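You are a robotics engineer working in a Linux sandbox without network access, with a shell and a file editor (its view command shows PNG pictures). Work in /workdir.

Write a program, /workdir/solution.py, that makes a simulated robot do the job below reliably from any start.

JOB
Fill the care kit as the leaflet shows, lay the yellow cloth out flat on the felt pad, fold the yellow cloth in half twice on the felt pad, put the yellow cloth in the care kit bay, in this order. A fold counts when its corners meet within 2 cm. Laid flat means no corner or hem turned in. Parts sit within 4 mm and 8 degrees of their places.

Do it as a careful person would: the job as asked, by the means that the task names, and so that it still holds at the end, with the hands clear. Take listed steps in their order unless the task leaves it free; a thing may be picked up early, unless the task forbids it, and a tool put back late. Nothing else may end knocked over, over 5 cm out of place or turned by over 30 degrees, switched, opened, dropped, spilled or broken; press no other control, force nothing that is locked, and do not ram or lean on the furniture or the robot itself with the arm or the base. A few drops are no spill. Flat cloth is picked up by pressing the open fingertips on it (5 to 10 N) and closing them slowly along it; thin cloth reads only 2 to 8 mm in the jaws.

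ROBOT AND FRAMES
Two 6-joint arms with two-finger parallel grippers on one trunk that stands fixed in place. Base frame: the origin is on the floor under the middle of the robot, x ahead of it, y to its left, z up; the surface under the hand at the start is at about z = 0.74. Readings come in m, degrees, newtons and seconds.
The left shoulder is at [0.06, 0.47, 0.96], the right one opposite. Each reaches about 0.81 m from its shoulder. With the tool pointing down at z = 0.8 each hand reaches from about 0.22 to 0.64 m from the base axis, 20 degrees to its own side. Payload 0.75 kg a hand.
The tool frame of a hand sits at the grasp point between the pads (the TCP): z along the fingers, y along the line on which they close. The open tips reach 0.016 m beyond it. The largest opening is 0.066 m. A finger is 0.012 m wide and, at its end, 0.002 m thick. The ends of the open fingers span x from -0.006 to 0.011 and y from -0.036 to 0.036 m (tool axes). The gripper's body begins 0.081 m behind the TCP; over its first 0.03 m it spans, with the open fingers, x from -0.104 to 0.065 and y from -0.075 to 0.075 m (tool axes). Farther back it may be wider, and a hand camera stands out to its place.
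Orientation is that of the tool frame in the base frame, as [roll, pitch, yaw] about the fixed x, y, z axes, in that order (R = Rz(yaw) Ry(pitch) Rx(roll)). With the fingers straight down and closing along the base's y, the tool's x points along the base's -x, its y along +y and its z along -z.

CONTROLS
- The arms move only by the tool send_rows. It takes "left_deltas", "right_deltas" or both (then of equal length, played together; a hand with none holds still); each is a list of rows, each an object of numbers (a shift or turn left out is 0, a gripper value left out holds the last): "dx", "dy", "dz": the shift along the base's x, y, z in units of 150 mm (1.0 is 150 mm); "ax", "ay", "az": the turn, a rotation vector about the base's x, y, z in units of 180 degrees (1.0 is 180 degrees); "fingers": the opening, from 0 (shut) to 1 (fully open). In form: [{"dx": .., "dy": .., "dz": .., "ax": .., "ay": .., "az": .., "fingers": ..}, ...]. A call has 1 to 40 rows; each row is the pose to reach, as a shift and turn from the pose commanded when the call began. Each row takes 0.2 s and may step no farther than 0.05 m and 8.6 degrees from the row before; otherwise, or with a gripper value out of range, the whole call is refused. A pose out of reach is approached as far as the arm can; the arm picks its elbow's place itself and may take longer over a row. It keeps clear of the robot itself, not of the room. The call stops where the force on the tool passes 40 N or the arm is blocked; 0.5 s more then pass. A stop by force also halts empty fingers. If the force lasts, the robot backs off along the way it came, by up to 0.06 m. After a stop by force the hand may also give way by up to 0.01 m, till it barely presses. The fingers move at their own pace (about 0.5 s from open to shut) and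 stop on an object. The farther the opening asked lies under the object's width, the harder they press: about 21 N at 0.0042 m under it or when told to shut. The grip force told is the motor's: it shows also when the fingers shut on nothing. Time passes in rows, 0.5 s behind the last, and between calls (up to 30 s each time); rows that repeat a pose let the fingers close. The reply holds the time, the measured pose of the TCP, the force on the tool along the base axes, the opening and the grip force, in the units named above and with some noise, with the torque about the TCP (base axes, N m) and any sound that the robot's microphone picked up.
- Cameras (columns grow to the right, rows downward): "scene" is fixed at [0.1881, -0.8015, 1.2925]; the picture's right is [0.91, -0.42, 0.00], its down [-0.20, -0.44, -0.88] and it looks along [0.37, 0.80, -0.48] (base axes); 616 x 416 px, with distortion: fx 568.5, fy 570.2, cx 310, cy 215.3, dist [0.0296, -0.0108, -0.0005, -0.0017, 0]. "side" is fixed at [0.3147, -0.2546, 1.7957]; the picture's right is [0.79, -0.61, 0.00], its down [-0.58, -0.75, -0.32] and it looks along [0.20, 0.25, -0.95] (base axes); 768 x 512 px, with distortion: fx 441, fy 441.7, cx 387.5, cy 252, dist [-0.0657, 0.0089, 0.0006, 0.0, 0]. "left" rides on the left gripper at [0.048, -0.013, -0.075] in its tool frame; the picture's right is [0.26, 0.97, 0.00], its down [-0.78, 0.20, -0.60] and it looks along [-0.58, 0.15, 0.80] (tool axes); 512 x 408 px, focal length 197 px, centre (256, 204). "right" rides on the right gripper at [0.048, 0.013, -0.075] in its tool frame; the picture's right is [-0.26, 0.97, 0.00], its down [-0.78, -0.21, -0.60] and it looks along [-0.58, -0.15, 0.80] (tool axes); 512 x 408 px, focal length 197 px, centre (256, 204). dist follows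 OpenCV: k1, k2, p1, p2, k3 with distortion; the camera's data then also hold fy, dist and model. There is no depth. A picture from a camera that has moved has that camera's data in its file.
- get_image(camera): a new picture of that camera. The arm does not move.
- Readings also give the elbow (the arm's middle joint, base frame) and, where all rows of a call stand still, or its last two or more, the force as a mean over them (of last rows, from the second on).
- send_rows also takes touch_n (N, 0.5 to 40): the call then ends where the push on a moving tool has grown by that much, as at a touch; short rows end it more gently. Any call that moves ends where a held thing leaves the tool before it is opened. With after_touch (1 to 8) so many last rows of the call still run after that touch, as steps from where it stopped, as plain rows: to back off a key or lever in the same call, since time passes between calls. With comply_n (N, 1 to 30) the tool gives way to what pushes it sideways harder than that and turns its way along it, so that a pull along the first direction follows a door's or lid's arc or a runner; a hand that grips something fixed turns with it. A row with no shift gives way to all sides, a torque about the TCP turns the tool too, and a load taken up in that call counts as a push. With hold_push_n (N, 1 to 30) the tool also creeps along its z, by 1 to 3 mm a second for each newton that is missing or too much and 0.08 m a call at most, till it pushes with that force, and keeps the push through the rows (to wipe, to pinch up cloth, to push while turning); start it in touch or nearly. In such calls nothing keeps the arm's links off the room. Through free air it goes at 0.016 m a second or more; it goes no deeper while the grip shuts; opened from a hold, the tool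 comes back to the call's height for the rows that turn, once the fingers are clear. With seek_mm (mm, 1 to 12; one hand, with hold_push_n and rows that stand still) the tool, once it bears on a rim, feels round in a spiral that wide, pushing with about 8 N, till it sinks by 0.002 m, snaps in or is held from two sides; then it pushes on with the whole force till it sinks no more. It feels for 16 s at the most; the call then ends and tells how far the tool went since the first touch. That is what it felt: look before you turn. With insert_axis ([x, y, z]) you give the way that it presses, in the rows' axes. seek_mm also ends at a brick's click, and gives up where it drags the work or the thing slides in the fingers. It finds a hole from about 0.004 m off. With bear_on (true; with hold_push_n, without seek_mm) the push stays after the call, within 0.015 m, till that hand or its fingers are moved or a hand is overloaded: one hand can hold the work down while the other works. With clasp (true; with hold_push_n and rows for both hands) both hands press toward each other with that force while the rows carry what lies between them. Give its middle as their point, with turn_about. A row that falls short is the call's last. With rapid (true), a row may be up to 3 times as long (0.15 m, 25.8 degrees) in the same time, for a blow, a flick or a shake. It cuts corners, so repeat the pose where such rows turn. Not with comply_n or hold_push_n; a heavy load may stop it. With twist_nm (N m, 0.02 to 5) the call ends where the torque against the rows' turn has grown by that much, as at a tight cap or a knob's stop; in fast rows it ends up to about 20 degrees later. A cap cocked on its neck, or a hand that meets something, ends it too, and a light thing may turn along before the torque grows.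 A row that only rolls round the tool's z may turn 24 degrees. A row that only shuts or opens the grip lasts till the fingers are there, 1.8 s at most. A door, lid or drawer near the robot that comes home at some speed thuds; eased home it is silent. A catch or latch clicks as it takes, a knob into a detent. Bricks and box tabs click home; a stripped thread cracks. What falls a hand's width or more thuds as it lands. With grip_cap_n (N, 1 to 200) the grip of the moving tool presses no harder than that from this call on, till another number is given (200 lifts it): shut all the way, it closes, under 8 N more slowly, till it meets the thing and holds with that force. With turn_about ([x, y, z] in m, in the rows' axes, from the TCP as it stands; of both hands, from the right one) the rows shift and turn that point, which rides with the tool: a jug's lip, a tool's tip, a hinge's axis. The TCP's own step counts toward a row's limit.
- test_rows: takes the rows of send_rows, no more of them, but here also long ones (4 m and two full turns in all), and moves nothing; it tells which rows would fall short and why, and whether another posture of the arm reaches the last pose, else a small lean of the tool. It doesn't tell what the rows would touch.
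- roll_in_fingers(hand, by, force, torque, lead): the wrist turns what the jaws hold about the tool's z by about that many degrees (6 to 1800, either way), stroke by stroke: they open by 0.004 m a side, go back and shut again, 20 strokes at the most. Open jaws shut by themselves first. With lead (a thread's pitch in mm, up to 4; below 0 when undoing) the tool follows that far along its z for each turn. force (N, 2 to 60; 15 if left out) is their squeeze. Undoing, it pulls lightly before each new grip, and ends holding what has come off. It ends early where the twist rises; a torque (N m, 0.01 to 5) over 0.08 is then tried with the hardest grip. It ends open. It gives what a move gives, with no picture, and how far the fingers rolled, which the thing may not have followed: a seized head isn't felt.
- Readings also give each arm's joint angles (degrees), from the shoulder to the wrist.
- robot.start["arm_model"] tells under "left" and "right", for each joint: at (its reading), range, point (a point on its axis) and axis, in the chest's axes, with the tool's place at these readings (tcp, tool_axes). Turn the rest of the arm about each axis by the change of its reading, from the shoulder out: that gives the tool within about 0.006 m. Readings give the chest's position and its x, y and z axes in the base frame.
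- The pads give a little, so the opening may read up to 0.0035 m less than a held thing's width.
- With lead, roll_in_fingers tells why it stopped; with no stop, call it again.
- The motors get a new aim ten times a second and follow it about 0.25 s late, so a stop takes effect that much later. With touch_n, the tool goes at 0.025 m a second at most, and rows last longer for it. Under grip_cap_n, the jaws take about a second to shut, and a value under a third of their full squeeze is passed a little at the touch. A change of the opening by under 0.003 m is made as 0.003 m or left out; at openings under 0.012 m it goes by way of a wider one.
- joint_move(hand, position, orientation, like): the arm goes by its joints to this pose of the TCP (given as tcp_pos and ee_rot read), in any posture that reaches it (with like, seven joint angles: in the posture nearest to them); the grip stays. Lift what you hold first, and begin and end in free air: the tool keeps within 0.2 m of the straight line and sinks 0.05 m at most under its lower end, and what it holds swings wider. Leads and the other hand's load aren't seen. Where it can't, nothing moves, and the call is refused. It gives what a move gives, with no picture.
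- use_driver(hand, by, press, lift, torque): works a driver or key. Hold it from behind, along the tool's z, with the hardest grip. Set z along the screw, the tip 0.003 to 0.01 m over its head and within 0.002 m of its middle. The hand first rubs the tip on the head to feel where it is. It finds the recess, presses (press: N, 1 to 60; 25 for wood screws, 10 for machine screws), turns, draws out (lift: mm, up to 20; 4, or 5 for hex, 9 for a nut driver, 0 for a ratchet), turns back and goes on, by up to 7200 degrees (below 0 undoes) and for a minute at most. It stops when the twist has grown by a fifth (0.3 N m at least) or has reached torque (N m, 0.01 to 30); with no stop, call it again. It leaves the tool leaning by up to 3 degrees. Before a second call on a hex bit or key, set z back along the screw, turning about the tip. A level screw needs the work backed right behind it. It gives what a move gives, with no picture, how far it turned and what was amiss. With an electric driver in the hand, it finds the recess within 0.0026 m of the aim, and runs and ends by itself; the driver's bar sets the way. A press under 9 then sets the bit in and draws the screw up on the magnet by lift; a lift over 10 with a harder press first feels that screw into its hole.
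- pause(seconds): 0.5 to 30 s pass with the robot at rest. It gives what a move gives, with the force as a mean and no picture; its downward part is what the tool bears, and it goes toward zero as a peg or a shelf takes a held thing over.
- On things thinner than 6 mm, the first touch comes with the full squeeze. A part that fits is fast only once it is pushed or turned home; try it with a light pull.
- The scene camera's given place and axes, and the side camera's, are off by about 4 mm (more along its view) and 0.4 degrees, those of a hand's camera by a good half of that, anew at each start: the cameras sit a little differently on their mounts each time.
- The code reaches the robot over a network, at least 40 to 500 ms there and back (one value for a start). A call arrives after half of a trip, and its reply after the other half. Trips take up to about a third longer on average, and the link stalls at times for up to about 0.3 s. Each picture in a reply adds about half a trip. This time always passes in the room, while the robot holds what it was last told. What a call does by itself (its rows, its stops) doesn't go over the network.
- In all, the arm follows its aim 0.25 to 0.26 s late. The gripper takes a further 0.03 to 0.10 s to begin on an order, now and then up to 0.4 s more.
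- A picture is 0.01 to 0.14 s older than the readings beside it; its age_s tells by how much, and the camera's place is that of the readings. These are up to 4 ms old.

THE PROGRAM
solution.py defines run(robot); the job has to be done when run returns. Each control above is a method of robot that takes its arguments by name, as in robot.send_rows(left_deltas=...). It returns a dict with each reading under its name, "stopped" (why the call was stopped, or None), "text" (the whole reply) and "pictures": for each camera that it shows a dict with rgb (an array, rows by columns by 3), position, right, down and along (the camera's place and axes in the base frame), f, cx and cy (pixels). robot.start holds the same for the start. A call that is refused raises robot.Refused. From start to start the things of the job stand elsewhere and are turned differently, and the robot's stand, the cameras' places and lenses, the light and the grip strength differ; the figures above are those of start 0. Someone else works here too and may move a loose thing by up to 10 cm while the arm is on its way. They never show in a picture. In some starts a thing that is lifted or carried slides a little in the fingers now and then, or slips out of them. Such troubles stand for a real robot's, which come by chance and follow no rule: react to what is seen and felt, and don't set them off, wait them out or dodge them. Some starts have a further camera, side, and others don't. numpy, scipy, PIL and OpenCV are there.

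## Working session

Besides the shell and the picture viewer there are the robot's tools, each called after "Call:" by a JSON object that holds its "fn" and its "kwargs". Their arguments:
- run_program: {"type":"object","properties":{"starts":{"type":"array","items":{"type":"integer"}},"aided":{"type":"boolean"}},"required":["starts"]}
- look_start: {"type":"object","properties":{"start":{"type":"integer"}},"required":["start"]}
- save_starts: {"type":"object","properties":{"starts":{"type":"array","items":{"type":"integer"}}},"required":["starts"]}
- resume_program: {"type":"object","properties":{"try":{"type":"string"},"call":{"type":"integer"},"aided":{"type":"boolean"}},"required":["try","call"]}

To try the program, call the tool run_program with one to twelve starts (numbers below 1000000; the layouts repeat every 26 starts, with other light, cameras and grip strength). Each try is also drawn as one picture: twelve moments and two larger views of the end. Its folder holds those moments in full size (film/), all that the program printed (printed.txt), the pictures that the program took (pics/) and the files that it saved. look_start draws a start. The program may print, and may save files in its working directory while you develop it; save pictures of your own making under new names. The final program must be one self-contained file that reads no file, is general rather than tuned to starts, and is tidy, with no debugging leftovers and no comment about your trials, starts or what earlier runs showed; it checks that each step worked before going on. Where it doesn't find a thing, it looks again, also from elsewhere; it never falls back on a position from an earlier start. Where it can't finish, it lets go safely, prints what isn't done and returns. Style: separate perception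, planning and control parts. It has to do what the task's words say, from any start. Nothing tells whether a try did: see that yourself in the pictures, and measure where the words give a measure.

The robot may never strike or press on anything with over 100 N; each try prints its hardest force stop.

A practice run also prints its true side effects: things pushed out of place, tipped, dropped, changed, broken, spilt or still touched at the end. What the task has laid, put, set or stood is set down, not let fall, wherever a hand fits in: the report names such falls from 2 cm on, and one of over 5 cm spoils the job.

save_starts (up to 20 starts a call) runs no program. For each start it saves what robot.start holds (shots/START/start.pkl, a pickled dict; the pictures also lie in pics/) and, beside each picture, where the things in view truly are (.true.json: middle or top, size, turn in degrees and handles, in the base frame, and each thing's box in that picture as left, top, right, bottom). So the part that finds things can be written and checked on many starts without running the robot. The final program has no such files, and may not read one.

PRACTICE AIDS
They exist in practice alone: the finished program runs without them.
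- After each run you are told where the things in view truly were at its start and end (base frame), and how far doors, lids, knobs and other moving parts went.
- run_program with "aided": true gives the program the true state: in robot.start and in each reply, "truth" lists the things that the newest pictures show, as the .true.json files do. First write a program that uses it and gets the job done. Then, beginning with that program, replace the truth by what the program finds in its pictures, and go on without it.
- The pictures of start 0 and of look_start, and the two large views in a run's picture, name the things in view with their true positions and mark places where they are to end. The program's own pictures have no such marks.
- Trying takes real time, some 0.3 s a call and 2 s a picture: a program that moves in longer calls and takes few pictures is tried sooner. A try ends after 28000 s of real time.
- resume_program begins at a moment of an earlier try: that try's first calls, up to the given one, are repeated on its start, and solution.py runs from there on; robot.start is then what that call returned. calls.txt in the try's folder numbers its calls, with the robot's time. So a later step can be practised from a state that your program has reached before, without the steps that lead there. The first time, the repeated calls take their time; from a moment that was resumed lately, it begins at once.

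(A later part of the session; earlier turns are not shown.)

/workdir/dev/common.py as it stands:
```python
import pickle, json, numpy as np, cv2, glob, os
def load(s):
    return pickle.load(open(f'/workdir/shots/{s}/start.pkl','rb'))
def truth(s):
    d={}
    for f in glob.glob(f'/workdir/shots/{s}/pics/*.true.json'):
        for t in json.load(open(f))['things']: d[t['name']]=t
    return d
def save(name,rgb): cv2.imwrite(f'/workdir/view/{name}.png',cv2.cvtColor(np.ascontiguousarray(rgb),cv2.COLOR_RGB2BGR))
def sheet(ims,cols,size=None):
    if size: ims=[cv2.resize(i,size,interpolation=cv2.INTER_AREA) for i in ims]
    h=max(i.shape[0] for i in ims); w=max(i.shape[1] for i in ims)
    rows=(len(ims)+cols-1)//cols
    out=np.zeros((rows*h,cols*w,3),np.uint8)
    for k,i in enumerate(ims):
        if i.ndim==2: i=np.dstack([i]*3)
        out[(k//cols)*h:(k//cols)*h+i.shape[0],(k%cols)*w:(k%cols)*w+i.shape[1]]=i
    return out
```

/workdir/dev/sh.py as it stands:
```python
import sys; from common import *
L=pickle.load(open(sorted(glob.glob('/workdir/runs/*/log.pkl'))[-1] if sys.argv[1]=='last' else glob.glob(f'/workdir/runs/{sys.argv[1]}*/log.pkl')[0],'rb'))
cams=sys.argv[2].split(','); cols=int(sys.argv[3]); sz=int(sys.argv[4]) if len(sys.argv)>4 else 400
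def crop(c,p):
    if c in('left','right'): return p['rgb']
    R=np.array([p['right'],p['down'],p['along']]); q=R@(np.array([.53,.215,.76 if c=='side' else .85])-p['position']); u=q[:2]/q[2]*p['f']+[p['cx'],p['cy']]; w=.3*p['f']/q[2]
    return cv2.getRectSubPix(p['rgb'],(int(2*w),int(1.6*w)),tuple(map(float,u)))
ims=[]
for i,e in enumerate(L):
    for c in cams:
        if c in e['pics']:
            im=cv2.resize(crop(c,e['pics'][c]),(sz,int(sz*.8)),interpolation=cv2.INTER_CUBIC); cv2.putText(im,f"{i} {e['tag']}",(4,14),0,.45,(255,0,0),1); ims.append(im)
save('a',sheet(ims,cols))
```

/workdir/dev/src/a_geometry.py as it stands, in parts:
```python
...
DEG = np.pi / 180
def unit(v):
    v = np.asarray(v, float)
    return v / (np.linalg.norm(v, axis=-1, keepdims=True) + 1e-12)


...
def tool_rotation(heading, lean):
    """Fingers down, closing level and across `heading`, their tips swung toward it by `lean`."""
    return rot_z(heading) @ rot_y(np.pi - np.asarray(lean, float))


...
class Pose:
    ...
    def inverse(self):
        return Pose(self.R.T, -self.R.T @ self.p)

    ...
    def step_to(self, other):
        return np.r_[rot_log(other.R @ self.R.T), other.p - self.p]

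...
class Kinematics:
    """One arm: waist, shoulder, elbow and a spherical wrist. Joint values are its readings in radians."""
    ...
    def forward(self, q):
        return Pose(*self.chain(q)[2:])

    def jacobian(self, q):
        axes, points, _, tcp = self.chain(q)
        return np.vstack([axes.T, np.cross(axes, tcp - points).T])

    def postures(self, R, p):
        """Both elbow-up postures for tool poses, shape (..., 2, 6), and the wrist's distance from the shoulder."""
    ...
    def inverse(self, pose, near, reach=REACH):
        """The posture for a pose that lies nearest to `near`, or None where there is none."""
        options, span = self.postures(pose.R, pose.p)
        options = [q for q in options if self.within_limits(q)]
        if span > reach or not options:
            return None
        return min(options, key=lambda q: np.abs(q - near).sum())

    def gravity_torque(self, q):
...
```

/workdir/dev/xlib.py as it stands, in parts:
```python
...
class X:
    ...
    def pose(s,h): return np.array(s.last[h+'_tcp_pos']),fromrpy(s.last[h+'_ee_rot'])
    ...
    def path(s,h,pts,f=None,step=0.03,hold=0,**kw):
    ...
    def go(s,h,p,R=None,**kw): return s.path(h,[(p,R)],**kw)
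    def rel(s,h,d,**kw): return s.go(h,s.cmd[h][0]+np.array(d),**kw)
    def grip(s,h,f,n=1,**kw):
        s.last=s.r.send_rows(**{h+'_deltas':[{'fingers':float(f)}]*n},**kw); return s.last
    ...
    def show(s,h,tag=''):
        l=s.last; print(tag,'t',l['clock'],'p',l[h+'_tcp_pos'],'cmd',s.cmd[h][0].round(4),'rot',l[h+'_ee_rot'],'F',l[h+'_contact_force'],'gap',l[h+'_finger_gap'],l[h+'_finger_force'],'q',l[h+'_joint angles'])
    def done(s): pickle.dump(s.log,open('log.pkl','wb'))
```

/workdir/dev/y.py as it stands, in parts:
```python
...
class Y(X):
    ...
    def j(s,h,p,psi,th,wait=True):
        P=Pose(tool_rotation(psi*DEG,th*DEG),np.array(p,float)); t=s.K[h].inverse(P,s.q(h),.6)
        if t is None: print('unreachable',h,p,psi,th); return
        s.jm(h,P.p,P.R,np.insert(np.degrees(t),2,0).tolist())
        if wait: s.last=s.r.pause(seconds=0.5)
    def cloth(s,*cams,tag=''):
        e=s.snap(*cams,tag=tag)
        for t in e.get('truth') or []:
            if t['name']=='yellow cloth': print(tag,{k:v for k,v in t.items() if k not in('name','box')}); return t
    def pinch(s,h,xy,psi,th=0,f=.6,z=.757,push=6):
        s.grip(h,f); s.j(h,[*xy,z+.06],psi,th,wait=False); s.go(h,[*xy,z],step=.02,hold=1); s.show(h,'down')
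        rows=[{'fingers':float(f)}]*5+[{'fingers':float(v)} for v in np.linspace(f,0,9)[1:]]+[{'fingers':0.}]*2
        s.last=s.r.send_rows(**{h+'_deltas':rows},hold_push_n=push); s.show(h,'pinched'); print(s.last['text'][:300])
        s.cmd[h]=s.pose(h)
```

Call:
{"fn": "run_program", "kwargs": {"starts": [0], "aided": true}}

```text
start 0: the program ran to its end; ended at 20 s after 25 calls; force stops 0; side effects: ck cloth is still touched; picture: runs/011_start0/film.png
truly, at the start (base frame, m): care kit tray middle [0.501, -0.112, 0.753], turned -95.0 degrees; small oil bottle middle [0.746, -0.207, 0.783], turned -114.0 degrees; beeswax tin middle [0.707, -0.355, 0.752], turned -89.0 degrees; round wax dauber middle [0.672, -0.287, 0.776], turned -94.0 degrees; cork rubbing block middle [0.628, -0.389, 0.756], turned -110.0 degrees; cream filler stick middle [0.456, -0.35, 0.774], turned -77.0 degrees; orange filler stick middle [0.485, -0.291, 0.774], turned -77.0 degrees; red filler stick middle [0.496, -0.34, 0.774], turned -77.0 degrees; black filler stick middle [0.444, -0.301, 0.774], turned -77.0 degrees; yellow cloth middle [0.54, 0.24, 0.763], its own corners [[0.505, 0.229, 0.744], [0.56, 0.159, 0.744], [0.48, 0.21, 0.769], [0.612, 0.332, 0.748]], 20% lying open; felt pad top [0.555, 0.215, 0.743], turned -90.0 degrees; care kit bay top [0.448, -0.107, 0.746], turned -95.0 degrees; wax stick block middle [0.47, -0.32, 0.749], turned -77.0 degrees
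truly, at the end (base frame, m): care kit tray middle [0.501, -0.112, 0.753], turned -95.0 degrees; small oil bottle middle [0.746, -0.207, 0.783], turned -114.0 degrees; beeswax tin middle [0.707, -0.355, 0.752], turned -89.0 degrees; round wax dauber middle [0.672, -0.287, 0.776], turned -94.0 degrees; cork rubbing block middle [0.628, -0.389, 0.756], turned -110.0 degrees; cream filler stick middle [0.456, -0.35, 0.774], turned -77.0 degrees; orange filler stick middle [0.485, -0.291, 0.774], turned -77.0 degrees; red filler stick middle [0.496, -0.34, 0.774], turned -77.0 degrees; black filler stick middle [0.444, -0.301, 0.774], turned -77.0 degrees; yellow cloth middle [0.543, 0.225, 0.851], its own corners [[0.521, 0.3, 0.815], [0.561, 0.165, 0.744], [0.578, 0.288, 0.763], [0.548, 0.263, 0.996]], 15% lying open; care kit bay top [0.448, -0.107, 0.746], turned -95.0 degrees; wax stick block middle [0.47, -0.32, 0.749], turned -77.0 degrees; leaflet middle [0.859, 0.066, 0.873], turned -88.0 degrees
 0.7607] cmd [0.595 0.322 0.757] rot [-179.9, -0.1, -150.3] F [-3.7, 0.4, 8.9] gap 0.0024 21.4 q [15.4, 55.9, 0.0, 57.3, 0.2, 66.9, 45.0]
clock: 12.2
left_tcp_pos: [0.5969, 0.3213, 0.7607]
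left_ee_rot: [-179.9, -0.1, -150.3]
left_contact_force: [-3.7, 0.4, 8.9]
left_mean force: [-5.95, 1.4, 9.15]
left_wrist_torque: [0.05, 0.13, -0.03]
left_finger_gap: 0.0024
left_finger_force: 21.4
left_joint angles: [15.4, 55.9, 0.0, 57.3, 0.2, 66.9,
pinch {'centre': [0.541, 0.242, 0.763], 'corners': [[0.478, 0.219, 0.766], [0.56, 0.159, 0.744], [0.617, 0.325, 0.744], [0.569, 0.325, 0.755]], 'top_z': 0.795, 'own_corners': [[0.505, 0.23, 0.744], [0.56, 0.159, 0.744], [0.478, 0.219, 0.766], [0.607, 0.335, 0.744]], 'lies_open': 0.19}
 t 14.4 p [0.5459, 0.2539, 0.8268] cmd [0.55 0.25 0.85] rot [178.4, -1.3, -150.4] F [13.7, -6.7, -4.4] gap 0.0022 20.9 q [24.0, 45.7, 0.0, 63.8, 0.1, 72.6, 53.5]
up {'centre': [0.53, 0.23, 0.769], 'corners': [[0.476, 0.207, 0.746], [0.56, 0.159, 0.744], [0.579, 0.26, 0.778], [0.495, 0.278, 0.767]], 'top_z': 0.829, 'own_corners': [[0.505, 0.23, 0.744], [0.56, 0.159, 0.744], [0.476, 0.207, 0.746], [0.548, 0.271, 0.803]], 'lies_open': 0.13}
 t 16.5 p [0.5513, 0.2517, 0.9253] cmd [0.55 0.25 0.95] rot [177.9, -1.6, -150.2] F [1.2, -1.0, -4.9] gap 0.0024 20.7 q [23.9, 42.8, 0.0, 50.1, 0.1, 89.8, 53.6]
up {'centre': [0.533, 0.208, 0.804], 'corners': [[0.482, 0.202, 0.808], [0.522, 0.143, 0.76], [0.586, 0.208, 0.871], [0.556, 0.265, 0.895]], 'top_z': 0.921, 'own_corners': [[0.505, 0.23, 0.744], [0.56, 0.159, 0.744], [0.482, 0.177, 0.765], [0.556, 0.265, 0.895]], 'lies_open': 0.12}
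 t 18.2 p [0.5507, 0.2482, 1.0266] cmd [0.55 0.25 1.05] rot [178.8, -1.0, -150.3] F [-5.7, 3.6, -1.1] gap 0.0024 21.1 q [24.3, 50.6, 0.0, 15.4, 0.2, 115.5, 54.0]
up {'centre': [0.532, 0.218, 0.852], 'corners': [[0.467, 0.183, 0.797], [0.518, 0.14, 0.754], [0.583, 0.192, 0.815], [0.533, 0.282, 0.801]], 'top_z': 1.018, 'own_corners': [[0.485, 0.261, 0.812], [0.561, 0.165, 0.744], [0.531, 0.282, 0.76], [0.547, 0.264, 0.998]], 'lies_open': 0.15}
 t 19.3 p [0.5512, 0.2477, 1.027] cmd [0.55 0.25 1.15] rot [179.0, -0.9, -150.3] F [1.6, -0.4, 0.5] gap 0.0024 20.8 q [24.3, 51.8, 0.0, 13.0, 0.2, 116.6, 54.1]
up {'centre': [0.542, 0.225, 0.851], 'corners': [[0.518, 0.299, 0.816], [0.517, 0.144, 0.755], [0.58, 0.171, 0.791], [0.575, 0.29, 0.763]], 'top_z': 1.018, 'own_corners': [[0.518, 0.299, 0.816], [0.561, 0.165, 0.744], [0.575, 0.29, 0.763], [0.548, 0.263, 0.996]], 'lies_open': 0.15}
```

```bash
cd /workdir/dev; python sh.py last left,side,right 5 310
```

```text
(no output)
```

View /workdir/view/a.png

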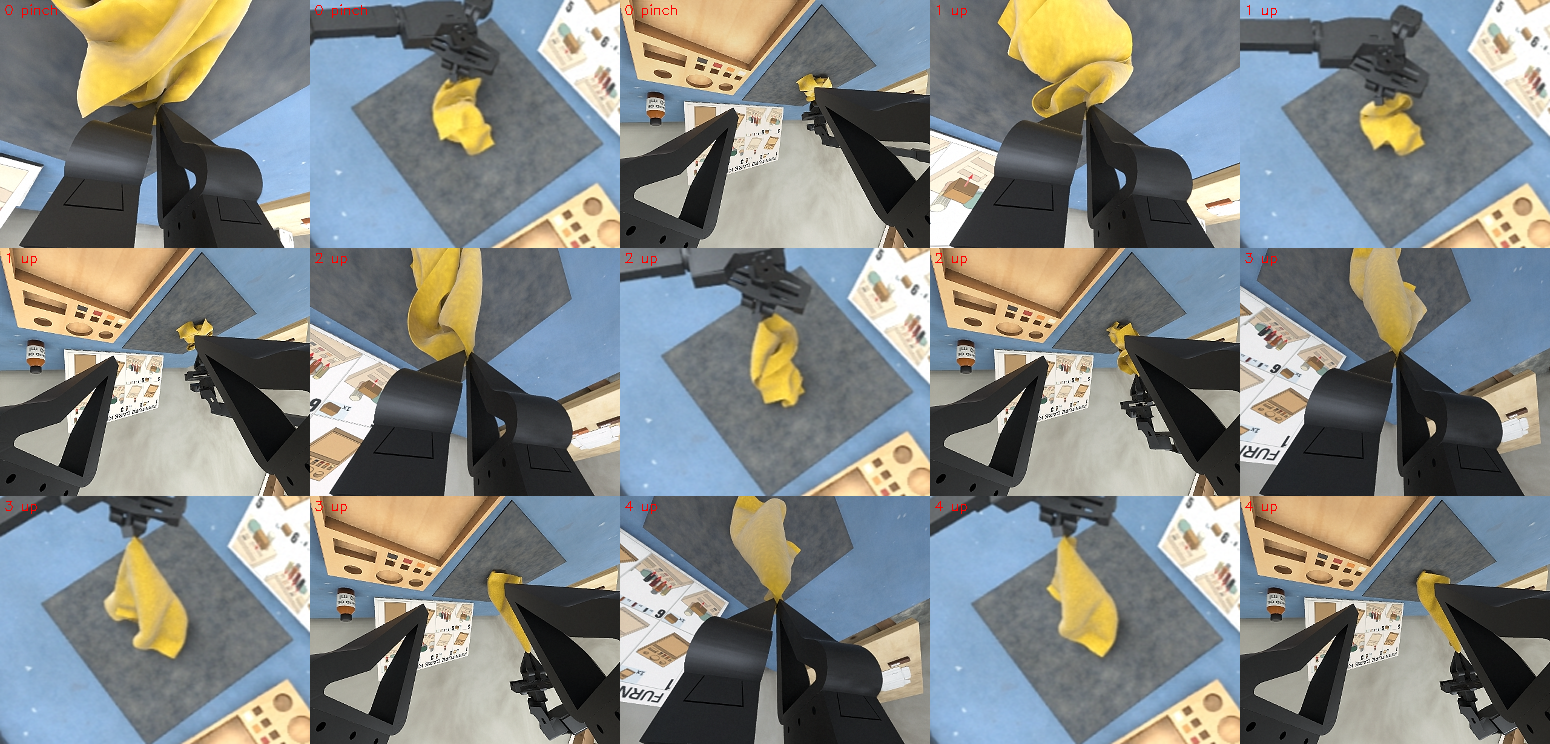

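```bash
cd /workdir; python - <<'EOF'
import re
s=open('dev/y.py').read()
s=s[:s.index("    def pinch")]
s=s.replace("print(tag,{k:v for k,v in t.items() if k not in('name','box')})","print(tag,t['own_corners'],'top',t['top_z'],'open',t['lies_open'])")
s+='''    def az(s,h,p): d=np.array(p[:2])-s.K[h].shoulder[:2]; return np.degrees(np.arctan2(d[1],d[0]))
    def lean(s,h,p,psi=None,least=0):
        psi=s.az(h,p) if psi is None else psi
        for th in range(least,95,3):
            if s.K[h].postures(tool_rotation(psi*DEG,th*DEG),np.array(p))[1]<.588: return th
        return 90
    def R(s,h,p,psi=None,least=0):
        psi=s.az(h,p) if psi is None else psi
        return tool_rotation(psi*DEG,s.lean(h,p,psi,least)*DEG)
    def pinch(s,h,xy,psi=None,th=None,f=.6,z=.744,push=6):
        psi=s.az(h,xy) if psi is None else psi
        th=s.lean(h,[*xy,.80],psi) if th is None else th
        R=tool_rotation(psi*DEG,th*DEG); p=np.array([*xy,z])-R@[.004,0,.016]
        s.grip(h,f); s.j(h,p+[0,0,.05],psi,th,wait=False); s.go(h,p,step=.02,hold=1)
        rows=[{'fingers':float(f)}]*3+[{'fingers':float(v)} for v in np.linspace(f,0,9)[1:]]+[{'fingers':0.}]*2
        s.last=s.r.send_rows(**{h+'_deltas':rows},hold_push_n=push,insert_axis=[0,0,-1]); print('pinch',np.round(xy,3),round(psi),th,'gap',s.last[h+'_finger_gap'],'z',round(s.pose(h)[0][2]-p[2],4))
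        s.cmd[h]=s.pose(h)
    def carry(s,h,pts,step=.02,psi=None,least=0,**kw):
        P=[]
        for p in pts:
            R=s.R(h,p,psi,least); P.append((np.array(p)-R@[.004,0,.016],R))
        s.path(h,P,step=step,**kw)
    def release(s,h):
        s.grip(h,.5,n=2); s.rel(h,[0,0,.06]); 
    def away(s,h='left'): s.j(h,[.33,.47,1.0],0,0,wait=False)
'''
open('dev/y.py','w').write(s)
EOF
cat > solution.py <<'EOF'
import sys; sys.path.insert(0,'/workdir/dev')
from y import *
def run(robot):
    x=Y(robot); h='left'
    x.pinch(h,[.600,.324],30,f=.6)
    x.carry(h,[[.60,.31,.85],[.62,.16,1.0],[.64,.12,1.14]],hold=3)
    x.cloth('scene','side',tag='up')
    x.carry(h,[[.66,.11,1.09],[.56,.21,.92],[.47,.30,.79],[.38,.39,.77]],hold=2)
    x.cloth('scene','side',tag='down')
    x.release(h); x.away(); x.cloth('scene','side',tag='rel')
    x.done()
EOF
```

```text
(no output)
```

Call:
{"fn": "run_program", "kwargs": {"starts": [0], "aided": true}}

```text
start 0: the program ran to its end; ended at 26 s after 15 calls; force stops 0; side effects: none; picture: runs/012_start0/film.png
truly, at the start (base frame, m): care kit tray middle [0.501, -0.112, 0.753], turned -95.0 degrees; small oil bottle middle [0.746, -0.207, 0.783], turned -114.0 degrees; beeswax tin middle [0.707, -0.355, 0.752], turned -89.0 degrees; round wax dauber middle [0.672, -0.287, 0.776], turned -94.0 degrees; cork rubbing block middle [0.628, -0.389, 0.756], turned -110.0 degrees; cream filler stick middle [0.456, -0.35, 0.774], turned -77.0 degrees; orange filler stick middle [0.485, -0.291, 0.774], turned -77.0 degrees; red filler stick middle [0.496, -0.34, 0.774], turned -77.0 degrees; black filler stick middle [0.444, -0.301, 0.774], turned -77.0 degrees; yellow cloth middle [0.54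, 0.24, 0.763], its own corners [[0.505, 0.229, 0.744], [0.56, 0.159, 0.744], [0.48, 0.21, 0.769], [0.612, 0.332, 0.748]], 20% lying open; felt pad top [0.555, 0.215, 0.743], turned -90.0 degrees; care kit bay top [0.448, -0.107, 0.746], turned -95.0 degrees; wax stick block middle [0.47, -0.32, 0.749], turned -77.0 degrees
truly, at the end (base frame, m): care kit tray middle [0.501, -0.112, 0.753], turned -95.0 degrees; small oil bottle middle [0.746, -0.207, 0.783], turned -114.0 degrees; beeswax tin middle [0.707, -0.355, 0.752], turned -89.0 degrees; round wax dauber middle [0.672, -0.287, 0.776], turned -94.0 degrees; cork rubbing block middle [0.628, -0.389, 0.756], turned -110.0 degrees; cream filler stick middle [0.456, -0.35, 0.774], turned -77.0 degrees; orange filler stick middle [0.485, -0.291, 0.774], turned -77.0 degrees; red filler stick middle [0.496, -0.34, 0.774], turned -77.0 degrees; black filler stick middle [0.444, -0.301, 0.774], turned -77.0 degrees; yellow cloth middle [0.539, 0.24, 0.763], its own corners [[0.505, 0.229, 0.744], [0.56, 0.159, 0.744], [0.477, 0.214, 0.768], [0.608, 0.338, 0.752]], 20% lying open; felt pad top [0.555, 0.215, 0.743], turned -90.0 degrees; care kit bay top [0.448, -0.107, 0.746], turned -95.0 degrees; wax stick block middle [0.47, -0.32, 0.749], turned -77.0 degrees
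pinch [0.6   0.324] 30 0 gap 0.0036 z 0.0007
up [[0.505, 0.229, 0.744], [0.56, 0.159, 0.744], [0.477, 0.214, 0.768], [0.608, 0.338, 0.752]] top 0.794 open 0.2
down [[0.505, 0.229, 0.744], [0.56, 0.159, 0.744], [0.477, 0.214, 0.768], [0.608, 0.338, 0.752]] top 0.794 open 0.2
rel [[0.505, 0.229, 0.744], [0.56, 0.159, 0.744], [0.477, 0.214, 0.768], [0.608, 0.338, 0.752]] top 0.794 open 0.2
```

```bash
cd /workdir/dev; python sh.py last side,scene 4 380
```

```text
(no output)
```

View /workdir/view/a.png

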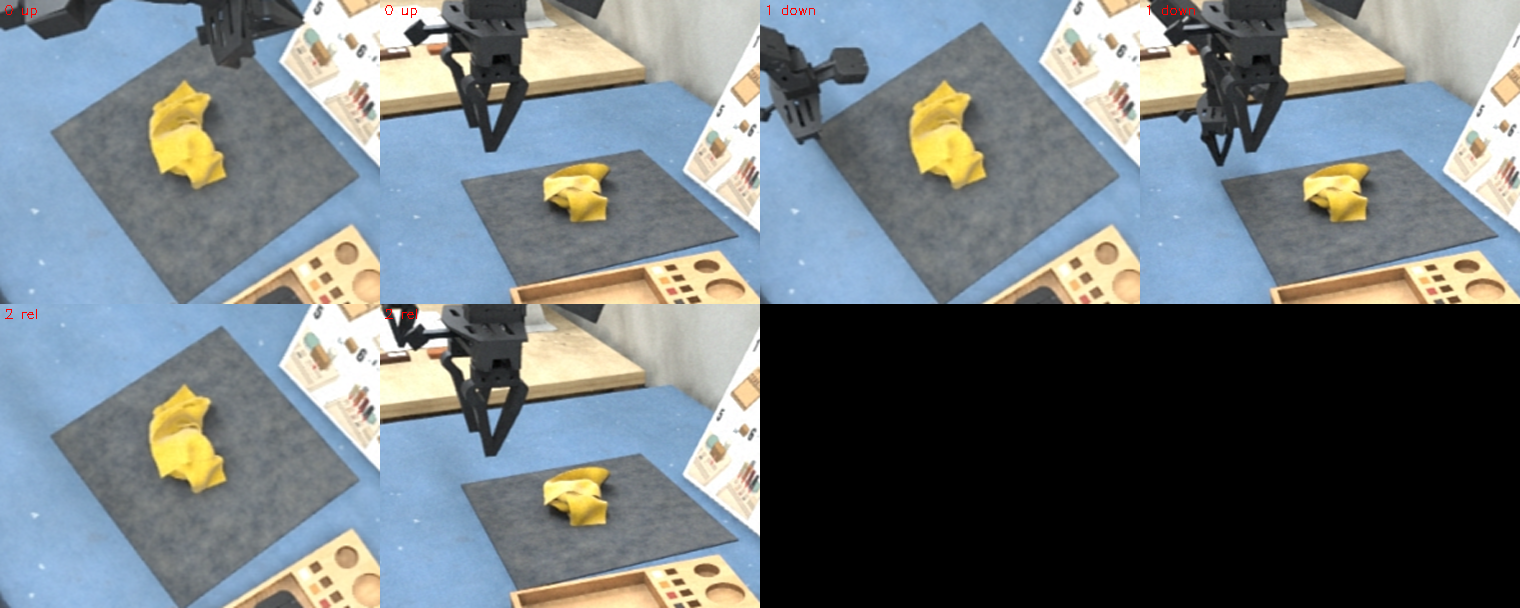

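```bash
cd /workdir; cat > solution.py <<'EOF'
import sys; sys.path.insert(0,'/workdir/dev')
from y import *
def run(robot):
    x=Y(robot); h='left'; t0=time.time()
    def T(): print('real',round(time.time()-t0,1),'sim',x.last['clock'])
    x.pinch(h,[.588,.314],30,f=.7); T(); x.cloth(h); T()
    x.carry(h,[[.60,.31,.85],[.62,.16,1.0],[.64,.12,1.14]],hold=3); T()
    x.cloth('scene','side',tag='up'); T()
    x.carry(h,[[.66,.11,1.09],[.56,.21,.92],[.47,.30,.79],[.38,.39,.77]],hold=2); T()
    x.cloth('scene','side',tag='down')
    x.release(h); x.away(); x.cloth('scene','side',tag='rel'); T()
    x.done()
EOF
```

```text
(no output)
```

Call:
{"fn": "run_program", "kwargs": {"starts": [0], "aided": true}}

```text
start 0: the program ran to its end; ended at 25 s after 16 calls; force stops 0; side effects: none; picture: runs/013_start0/film.png
truly, at the start (base frame, m): care kit tray middle [0.501, -0.112, 0.753], turned -95.0 degrees; small oil bottle middle [0.746, -0.207, 0.783], turned -114.0 degrees; beeswax tin middle [0.707, -0.355, 0.752], turned -89.0 degrees; round wax dauber middle [0.672, -0.287, 0.776], turned -94.0 degrees; cork rubbing block middle [0.628, -0.389, 0.756], turned -110.0 degrees; cream filler stick middle [0.456, -0.35, 0.774], turned -77.0 degrees; orange filler stick middle [0.485, -0.291, 0.774], turned -77.0 degrees; red filler stick middle [0.496, -0.34, 0.774], turned -77.0 degrees; black filler stick middle [0.444, -0.301, 0.774], turned -77.0 degrees; yellow cloth middle [0.54, 0.24, 0.763], its own corners [[0.505, 0.229, 0.744], [0.56, 0.159, 0.744], [0.48, 0.21, 0.769], [0.612, 0.332, 0.748]], 20% lying open; felt pad top [0.555, 0.215, 0.743], turned -90.0 degrees; care kit bay top [0.448, -0.107, 0.746], turned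 -95.0 degrees; wax stick block middle [0.47, -0.32, 0.749], turned -77.0 degrees
truly, at the end (base frame, m): care kit tray middle [0.501, -0.112, 0.753], turned -95.0 degrees; small oil bottle middle [0.746, -0.207, 0.783], turned -114.0 degrees; beeswax tin middle [0.707, -0.355, 0.752], turned -89.0 degrees; round wax dauber middle [0.672, -0.287, 0.776], turned -94.0 degrees; cork rubbing block middle [0.628, -0.389, 0.756], turned -110.0 degrees; cream filler stick middle [0.456, -0.35, 0.774], turned -77.0 degrees; orange filler stick middle [0.485, -0.291, 0.774], turned -77.0 degrees; red filler stick middle [0.496, -0.34, 0.774], turned -77.0 degrees; black filler stick middle [0.444, -0.301, 0.774], turned -77.0 degrees; yellow cloth middle [0.538, 0.243, 0.762], its own corners [[0.505, 0.229, 0.744], [0.56, 0.159, 0.744], [0.477, 0.221, 0.764], [0.595, 0.347, 0.744]], 20% lying open; felt pad top [0.555, 0.215, 0.743], turned -90.0 degrees; care kit bay top [0.448, -0.107, 0.746], turned -95.0 degrees; wax stick block middle [0.47, -0.32, 0.749], turned -77.0 degrees
pinch [0.588 0.314] 30 0 gap 0.0 z 0.0013
real 14.1 sim 7.2
 [[0.505, 0.229, 0.744], [0.56, 0.159, 0.744], [0.477, 0.222, 0.766], [0.598, 0.343, 0.744]] top 0.793 open 0.19
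real 15.2 sim 7.2
real 21.7 sim 13.7
up [[0.505, 0.229, 0.744], [0.56, 0.159, 0.744], [0.477, 0.221, 0.764], [0.595, 0.347, 0.744]] top 0.793 open 0.2
real 23.9 sim 13.7
real 32.2 sim 21.1
down [[0.505, 0.229, 0.744], [0.56, 0.159, 0.744], [0.477, 0.221, 0.764], [0.595, 0.347, 0.744]] top 0.793 open 0.2
rel [[0.505, 0.229, 0.744], [0.56, 0.159, 0.744], [0.477, 0.221, 0.764], [0.595, 0.347, 0.744]] top 0.793 open 0.2
real 40.7 sim 24.9
```

```bash
cd /workdir/dev; python sh.py last left,side,scene 4 380
```

```text
(no output)
```

View /workdir/view/a.png

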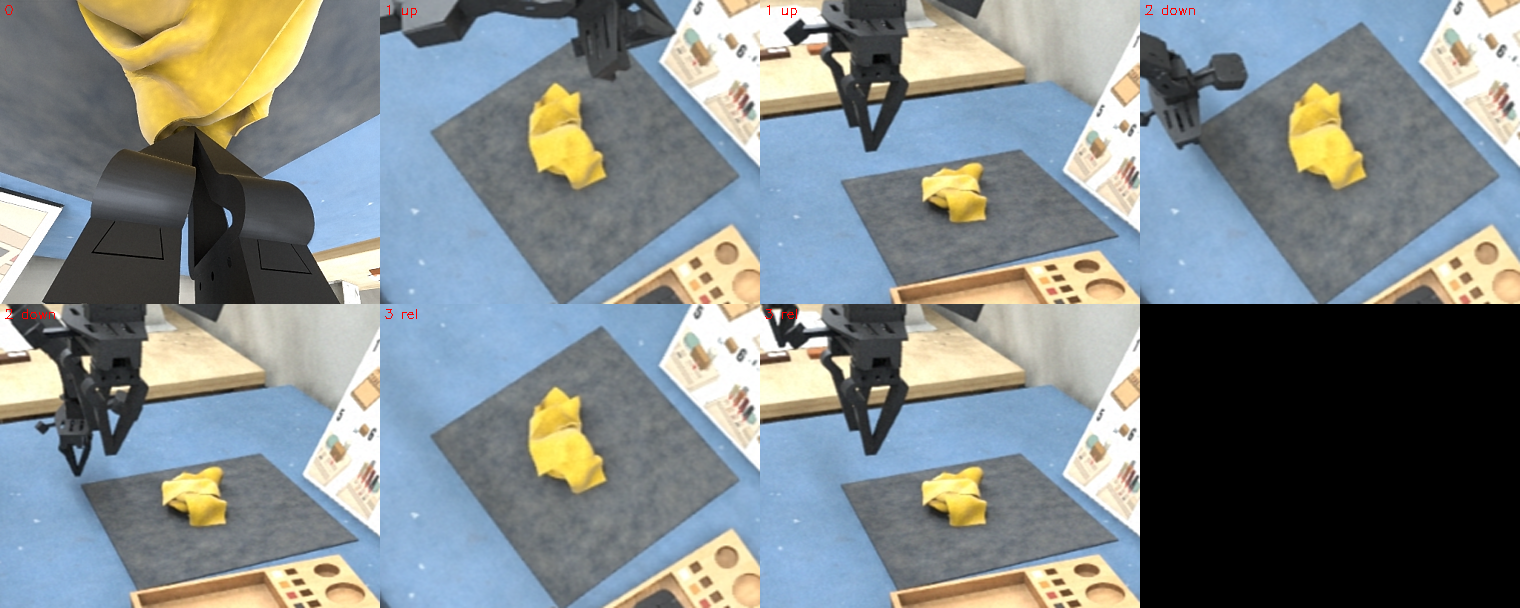

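```bash
cd /workdir; cat > solution.py <<'EOF'
import sys; sys.path.insert(0,'/workdir/dev')
from y import *
def run(robot):
    x=Y(robot); h='left'; t0=time.time()
    xy=[.588,.314]; R=tool_rotation(30*DEG,0); p=np.array([*xy,.744])-R@[.004,0,.016]
    x.grip(h,.7); x.j(h,p+[0,0,.05],30,0,wait=False); x.go(h,p,step=.02,hold=1); x.show(h); x.cloth(h,tag='down')
    for a,b in((.7,.7),(.7,.45),(.45,.25),(.25,.1),(.1,0)):
        rows=[{'fingers':float(v)} for v in np.linspace(a,b,4)[1:]]+[{'fingers':float(b)}]
        x.last=robot.send_rows(left_deltas=rows,hold_push_n=8,bear_on=True); x.show(h); print(x.last['text'][-200:]); x.cloth(h,tag=str(b))
    x.cmd[h]=x.pose(h); x.rel(h,[0,0,.06]); x.show(h); x.cloth(h,tag='up')
    x.done()
EOF
```

```text
(no output)
```

Call:
{"fn": "run_program", "kwargs": {"starts": [0], "aided": true}}

```text
start 0: the program ran to its end; ended at 15 s after 16 calls; force stops 0; side effects: none; picture: runs/014_start0/film.png
truly, at the start (base frame, m): care kit tray middle [0.501, -0.112, 0.753], turned -95.0 degrees; small oil bottle middle [0.746, -0.207, 0.783], turned -114.0 degrees; beeswax tin middle [0.707, -0.355, 0.752], turned -89.0 degrees; round wax dauber middle [0.672, -0.287, 0.776], turned -94.0 degrees; cork rubbing block middle [0.628, -0.389, 0.756], turned -110.0 degrees; cream filler stick middle [0.456, -0.35, 0.774], turned -77.0 degrees; orange filler stick middle [0.485, -0.291, 0.774], turned -77.0 degrees; red filler stick middle [0.496, -0.34, 0.774], turned -77.0 degrees; black filler stick middle [0.444, -0.301, 0.774], turned -77.0 degrees; yellow cloth middle [0.54, 0.24, 0.763], its own corners [[0.505, 0.229, 0.744], [0.56, 0.159, 0.744], [0.48, 0.21, 0.769], [0.612, 0.332,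 0.748]], 20% lying open; felt pad top [0.555, 0.215, 0.743], turned -90.0 degrees; care kit bay top [0.448, -0.107, 0.746], turned -95.0 degrees; wax stick block middle [0.47, -0.32, 0.749], turned -77.0 degrees
truly, at the end (base frame, m): care kit tray middle [0.501, -0.112, 0.753], turned -95.0 degrees; small oil bottle middle [0.746, -0.207, 0.783], turned -114.0 degrees; beeswax tin middle [0.707, -0.355, 0.752], turned -89.0 degrees; round wax dauber middle [0.672, -0.287, 0.776], turned -94.0 degrees; cork rubbing block middle [0.628, -0.389, 0.756], turned -110.0 degrees; cream filler stick middle [0.456, -0.35, 0.774], turned -77.0 degrees; orange filler stick middle [0.485, -0.291, 0.774], turned -77.0 degrees; red filler stick middle [0.496, -0.34, 0.774], turned -77.0 degrees; black filler stick middle [0.444, -0.301, 0.774], turned -77.0 degrees; yellow cloth middle [0.538, 0.244, 0.761], its own corners [[0.505, 0.23, 0.744], [0.56, 0.159, 0.744], [0.477, 0.22, 0.764], [0.594, 0.349, 0.744]], 20% lying open; felt pad top [0.555, 0.215, 0.743], turned -90.0 degrees; care kit bay top [0.448, -0.107, 0.746], turned -95.0 degrees; leaflet middle [0.859, 0.066, 0.873], turned -88.0 degrees; wax stick block middle [0.47, -0.32, 0.749], turned -77.0 degrees
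9]
left joints allow a turn about the tool's z of: [220.0, -130.0]
chest position: [-0.0003, -0.0, 0.9601]
chest axes: [[1.0, 0.0, 0.0003], [0.0, 1.0, 0.0001], [-0.0003, -0.0001, 1.0]]
0.7 [[0.505, 0.229, 0.744], [0.56, 0.159, 0.744], [0.479, 0.217, 0.771], [0.612, 0.331, 0.748]] top 0.795 open 0.2
 t 7.5 p [0.5932, 0.314, 0.7624] cmd [0.5915 0.316  0.76  ] rot [-180.0, -0.2, -150.2] F [-8.7, 2.6, 10.6] gap 0.0294 0.0 q [16.3, 55.3, 0.0, 58.1, 0.2, 66.7, 45.9]
0.3721, 1.2389]
left joints allow a turn about the tool's z of: [220.0, -130.0]
chest position: [-0.0003, -0.0001, 0.9601]
chest axes: [[1.0, 0.0, 0.0003], [0.0, 1.0, 0.0001], [-0.0003, -0.0001, 1.0]]
0.45 [[0.505, 0.229, 0.744], [0.56, 0.159, 0.744], [0.478, 0.22, 0.769], [0.609, 0.333, 0.744]] top 0.795 open 0.19
 t 10.0 p [0.5937, 0.3124, 0.7619] cmd [0.5915 0.316  0.76  ] rot [-179.7, 0.0, -150.3] F [-11.7, 3.5, 10.9] gap 0.0162 0.0 q [16.3, 55.4, 0.0, 58.1, 0.3, 66.3, 45.8]
-0.3719, 1.239]
left joints allow a turn about the tool's z of: [220.0, -130.0]
chest position: [-0.0003, -0.0001, 0.9601]
chest axes: [[1.0, 0.0, 0.0002], [0.0, 1.0, 0.0001], [-0.0002, -0.0001, 1.0]]
0.25 [[0.505, 0.23, 0.744], [0.56, 0.159, 0.744], [0.478, 0.222, 0.768], [0.603, 0.339, 0.745]] top 0.794 open 0.19
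 t 12.4 p [0.5928, 0.3145, 0.7615] cmd [0.5915 0.316  0.76  ] rot [179.8, -0.1, -150.3] F [-8.5, 1.9, 12.8] gap 0.0124 0.0 q [16.3, 55.5, 0.0, 58.0, 0.0, 66.8, 46.0]
-0.3719, 1.239]
left joints allow a turn about the tool's z of: [220.0, -130.0]
chest position: [-0.0004, -0.0001, 0.9601]
chest axes: [[1.0, 0.0, 0.0004], [0.0, 1.0, 0.0001], [-0.0004, -0.0001, 1.0]]
0.1 [[0.505, 0.23, 0.744], [0.56, 0.159, 0.744], [0.477, 0.223, 0.766], [0.598, 0.345, 0.744]] top 0.793 open 0.19
 t 14.1 p [0.594, 0.312, 0.7613] cmd [0.5915 0.316  0.76  ] rot [-179.9, 0.1, -150.5] F [3.1, -1.4, 11.4] gap 0.0 16.6 q [16.5, 55.6, 0.0, 57.8, 0.0, 66.5, 45.9]
-0.3719, 1.239]
left joints allow a turn about the tool's z of: [220.0, -130.0]
chest position: [-0.0003, -0.0001, 0.9601]
chest axes: [[1.0, 0.0, 0.0002], [0.0, 1.0, 0.0001], [-0.0002, -0.0001, 1.0]]
0 [[0.505, 0.23, 0.744], [0.56, 0.159, 0.744], [0.477, 0.223, 0.765], [0.596, 0.347, 0.744]] top 0.793 open 0.19
 t 15.1 p [0.5849, 0.3164, 0.7924] cmd [0.594  0.312  0.8213] rot [178.0, -1.9, -150.3] F [2.3, -1.6, -4.9] gap 0.0 16.7 q [16.3, 52.7, 0.0, 57.3, 0.0, 72.9, 46.0]
up [[0.505, 0.23, 0.744], [0.56, 0.159, 0.744], [0.477, 0.22, 0.764], [0.594, 0.349, 0.744]] top 0.792 open 0.2
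```

```bash
cd /workdir/dev; python -c "
from common import *
L=pickle.load(open(sorted(glob.glob('/workdir/runs/*/log.pkl'))[-1],'rb'))
save('a',sheet([e['pics']['left']['rgb'][60:260,130:380] for e in L],4,(390,312)))"
```

```text
(no output)
```

View /workdir/view/a.png

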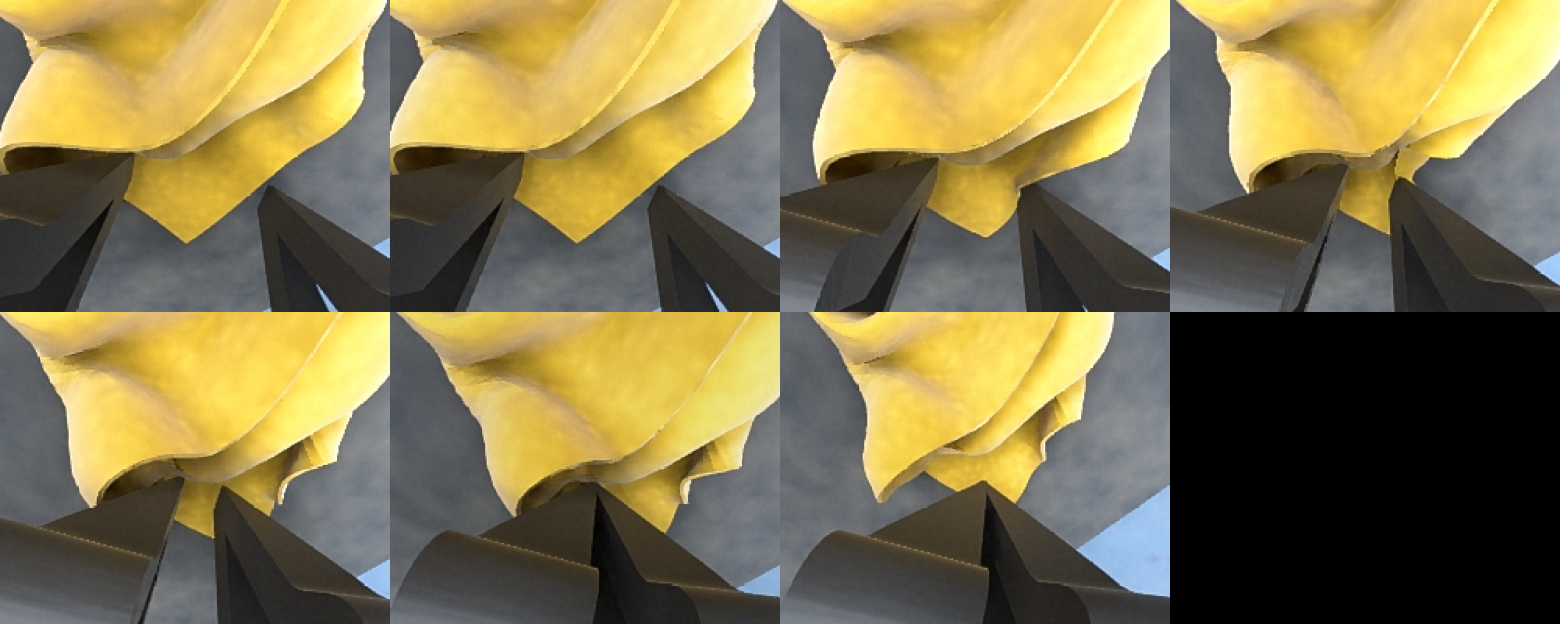

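```bash
cd /workdir; cat > dev/src/e_control.py <<'EOF'


# ======================================================================================
# Control: one arm, moved to true poses in spite of its soft joints and their friction
# ======================================================================================

OPENING = 0.066


class Interrupted(Exception):
    """The robot ended a motion early."""


class Link:
    """The robot's controls, with its newest readings."""

    def __init__(self, robot):
        self.robot = robot
        self.readings = robot.start

    def call(self, control, **arguments):
        self.readings = getattr(self.robot, control)(**arguments)
        return self.readings["stopped"]

    def picture(self, camera):
        return self.robot.get_image(camera=camera)["pictures"][camera]


class Arm:
    """Postures are the joint readings plus `offsets`, which the calibration finds."""

    SAG = np.array([0, 0.175, 0.155, 1.1, 0.6, 0]) * DEG              # per N m of the links' weight
    GIVE = np.array([0.175, 0.175, 0.155, 1.1, 0.6, 1.1]) * DEG       # per N m of load
    FRICTION = np.array([0.15, 0.11, 0.36, 0.17, 0.18, 0.13]) * DEG
    LOADED_FRICTION = np.array([0, 0.11, 0, 0, 0, 0]) * DEG           # per N m of the links' weight
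    NEGLIGIBLE = np.array([0.02, 0.03, 0.04, 0.1, 0.1, 0.15]) * DEG

    def __init__(self, link, hand):
        start = link.robot.start
        self.link, self.hand = link, hand
        self.kin = Kinematics(start["arm_model"][hand], np.array(start["chest position"]))
        self.offsets = np.zeros(6)
        self.mount = self._read_pose().inverse() @ camera_pose(start["pictures"][hand])
        self.aim = None
        self.way = np.zeros(6)

    def _read_pose(self):
        readings = self.link.readings
        rotation = Rotation.from_euler("xyz", readings[self.hand + "_ee_rot"], degrees=True)
        return Pose(rotation.as_matrix(), np.array(readings[self.hand + "_tcp_pos"]))

    @property
    def joints(self):
        """The joint readings, sharpened by the finer reading of the tool's place."""
        q = np.array(self.link.readings[self.hand + "_joint angles"])[Kinematics.JOINTS] * DEG
        weights = np.repeat([1 / (0.1 * DEG), 1 / 0.00015], 3)
        A = np.vstack([self.kin.jacobian(q) * weights[:, None], np.eye(6) / (0.04 * DEG)])
        b = np.r_[self.kin.forward(q).step_to(self._read_pose()) * weights, np.zeros(6)]
        return q + np.linalg.lstsq(A, b, rcond=None)[0]

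    @property
    def posture(self):
        return self.joints + self.offsets

    @property
    def pose(self):
        return self.kin.forward(self.posture)

    @property
    def gap(self):
        return self.link.readings[self.hand + "_finger_gap"]

    def look(self):
        return View(self.link.picture(self.hand), self.pose @ self.mount, self.mount, self.gap)

    def _lead(self, posture, way, push=None):
        """The command under which the joints come to rest at a posture, pushing with a force at the tips."""
        torque = -self.kin.gravity_torque(posture)
        friction = self.FRICTION + self.LOADED_FRICTION * np.abs(torque)
        aim = posture - self.offsets + self.SAG * torque + way * friction
        if push is not None:
            aim = aim + self.GIVE * (self.kin.jacobian(posture)[3:].T @ push)
        return aim

    def swing(self, posture):
        """Goes by the joints to a posture, through free air."""
        self.way = np.sign(posture - self.posture)
        aim = self._lead(posture, self.way)
        pose = self.kin.forward(aim)
        self.aim = None
        stopped = self.link.call(
            "joint_move", hand=self.hand, position=pose.p.tolist(), like=np.insert(aim / DEG, 2, 0).tolist(),
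            orientation=Rotation.from_matrix(pose.R).as_euler("xyz", degrees=True).tolist())
        if stopped:
            raise Interrupted(stopped)
        self.aim = aim

    def _send(self, aims, gaps=None):
        """Sends commanded postures as rows, with rows put in where a step is too long."""
        if self.aim is None:
            self.swing(self.posture)
        rows, last = [], self.aim
        for aim, gap in zip(aims, gaps or itertools.repeat(None)):
            step = self.kin.forward(last).step_to(self.kin.forward(aim))
            count = int(max(np.linalg.norm(step[:3]) / (7.5 * DEG), np.linalg.norm(step[3:]) / 0.044)) + 1
            rows += [(between, gap) for between in np.linspace(last, aim, count + 1)[1:]]
            last = aim
        for first in range(0, len(rows), 40):
            origin, self.aim, deltas = self.kin.forward(self.aim), None, []
            for aim, gap in rows[first:first + 40]:
                step = origin.step_to(self.kin.forward(aim)) / np.repeat([np.pi, 0.15], 3)
                deltas.append(dict(zip(["ax", "ay", "az", "dx", "dy", "dz"], step.tolist())))
                if gap is not None:
                    deltas[-1]["fingers"] = float(np.clip(gap / OPENING, 0, 1))
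            stopped = self.link.call("send_rows", **{self.hand + "_deltas": deltas})
            if stopped:
                raise Interrupted(stopped)
            self.aim = aim

    def follow(self, postures, push=None, gap=None):
        """Passes through postures, one a row, leading each moving joint by its friction."""
        aims, resting = [], self.posture
        for posture in postures:
            moving = np.abs(posture - resting) > self.NEGLIGIBLE
            self.way = np.sign(posture - resting) * moving
            resting = np.where(moving, posture, resting)
            aims.append(self._lead(posture, self.way, push))
        self._send(aims, [gap] * len(aims))

    def grip(self, *gaps):
        self._send([self.aim if self.aim is not None else self._lead(self.posture, 0)] * len(gaps), gaps)

    def rest(self):
        self.link.call("pause", seconds=0.5)
EOF
cat > dev/src/c_perception.py <<'EOF'


def camera_pose(picture):
    axes = np.array([picture["right"], picture["down"], picture["along"]]).T
    return Pose(Rotation.from_matrix(axes).as_matrix(), np.array(picture["position"], float))


class View:
    def __init__(self, picture, pose=None, mount=None, gap=None):
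        self.picture = picture
EOF
cat > dev/build.py <<'EOF'
"""usage: build.py [dev main file]  -> dev/lib.py (always) and solution.py"""
import glob,sys
src=''.join(open(f).read() for f in sorted(glob.glob('/workdir/dev/src/[a-z]_*.py')))
open('/workdir/dev/lib.py','w').write(src)
if len(sys.argv)>1:
    open('/workdir/solution.py','w').write(src if sys.argv[1]=='final' else open('/workdir/dev/'+sys.argv[1]).read())
EOF
cat > dev/rec.py <<'EOF'
"""recording wrapper round the robot (development only)"""
import pickle,time,numpy as np
MODEL=pickle.load(open('/workdir/shots/0/start.pkl','rb'))['arm_model']
class Rec:
    def __init__(s,robot):
        s._r=robot; s.Refused=robot.Refused; s.start=robot.start; s.log=[]; s.n=0; s.truth={}; s.last={k:v for k,v in robot.start.items() if k!='pictures'}; s.t0=time.time(); s.tag=''
        s._t(robot.start)
    def _t(s,r):
        for t in r.get('truth') or []: s.truth[t['name']]=t
    def __getattr__(s,name):
        f=getattr(s._r,name)
        def g(**kw):
            s.n+=1; r=f(**kw); s._t(r)
            if name=='get_image':
                c=kw['camera']; s.log.append(dict(cam=c,pic=r['pictures'][c],read=s.last,truth=dict(s.truth),tag=s.tag,n=s.n))
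            else: s.last={k:v for k,v in r.items() if k not in('pictures','truth')}
            return r
        return g
    def done(s,**extra):
        pickle.dump(dict(start=s.start,log=s.log,**extra),open('log.pkl','wb')); print('real',round(time.time()-s.t0),'sim',s.last['clock'],'calls',s.n,'pics',len(s.log))
EOF
cat > dev/m_survey.py <<'EOF'
import sys; sys.path.insert(0,'/workdir/dev')
from lib import *
from rec import *
def viewpose(arm,target,turn,lean,dist):
    d=np.array(target)-arm.kin.shoulder; az=np.arctan2(d[1],d[0])
    sight=arm.mount.R@unit([0,-.42,1])
    for extra in range(0,60,3):
        R=tool_rotation(az+turn*DEG*(1-extra/60),(lean+extra)*DEG)
        P=Pose(R,np.array(target)-R@(arm.mount.p+sight*dist))
        q=arm.kin.inverse(P,np.array([0,0,0,0,1,0]))
        if q is not None and P.p[2]>.89: return q
def run(robot):
    r=Rec(robot); L=Link(r); A={h:Arm(L,h) for h in('left','right')}; mv=[]
    def park(h): a=A[h]; a.swing(a.kin.inverse(Pose(tool_rotation(0,0),np.array([.33,.47*a.kin.side,1.02])),np.array([0,0,0,0,1,0])))
    def see(h,*args):
        a=A[h]; q=viewpose(a,*args)
        if q is None: print('no',h,args); return
        a.swing(q); a.rest(); a.look(); mv.append((h,q,a.aim,a.way,dict(L.readings)))
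    park('left'); A['right'].grip(0)
    for args in(([.53,-.08,.74],0,5,.38),([.53,-.08,.74],60,0,.28),([.53,-.08,.74],-50,20,.30),([.53,-.08,.74],0,35,.33),([.45,-.26,.74],0,0,.28),([.68,-.28,.74],0,10,.30),([.62,-.25,.74],50,10,.28)): see('right',*args)
    park('right'); A['left'].grip(0)
    for args in(([.55,.22,.74],0,-5,.40),([.55,.22,.74],60,0,.30),([.55,.22,.74],-60,10,.30),([.55,.22,.74],20,30,.33),([.53,-.05,.74],0,15,.30)): see('left',*args)
    park('left'); L.picture('scene')
    r.done(mv=mv)
EOF
python dev/build.py m_survey.py
```

```text
(no output)
```

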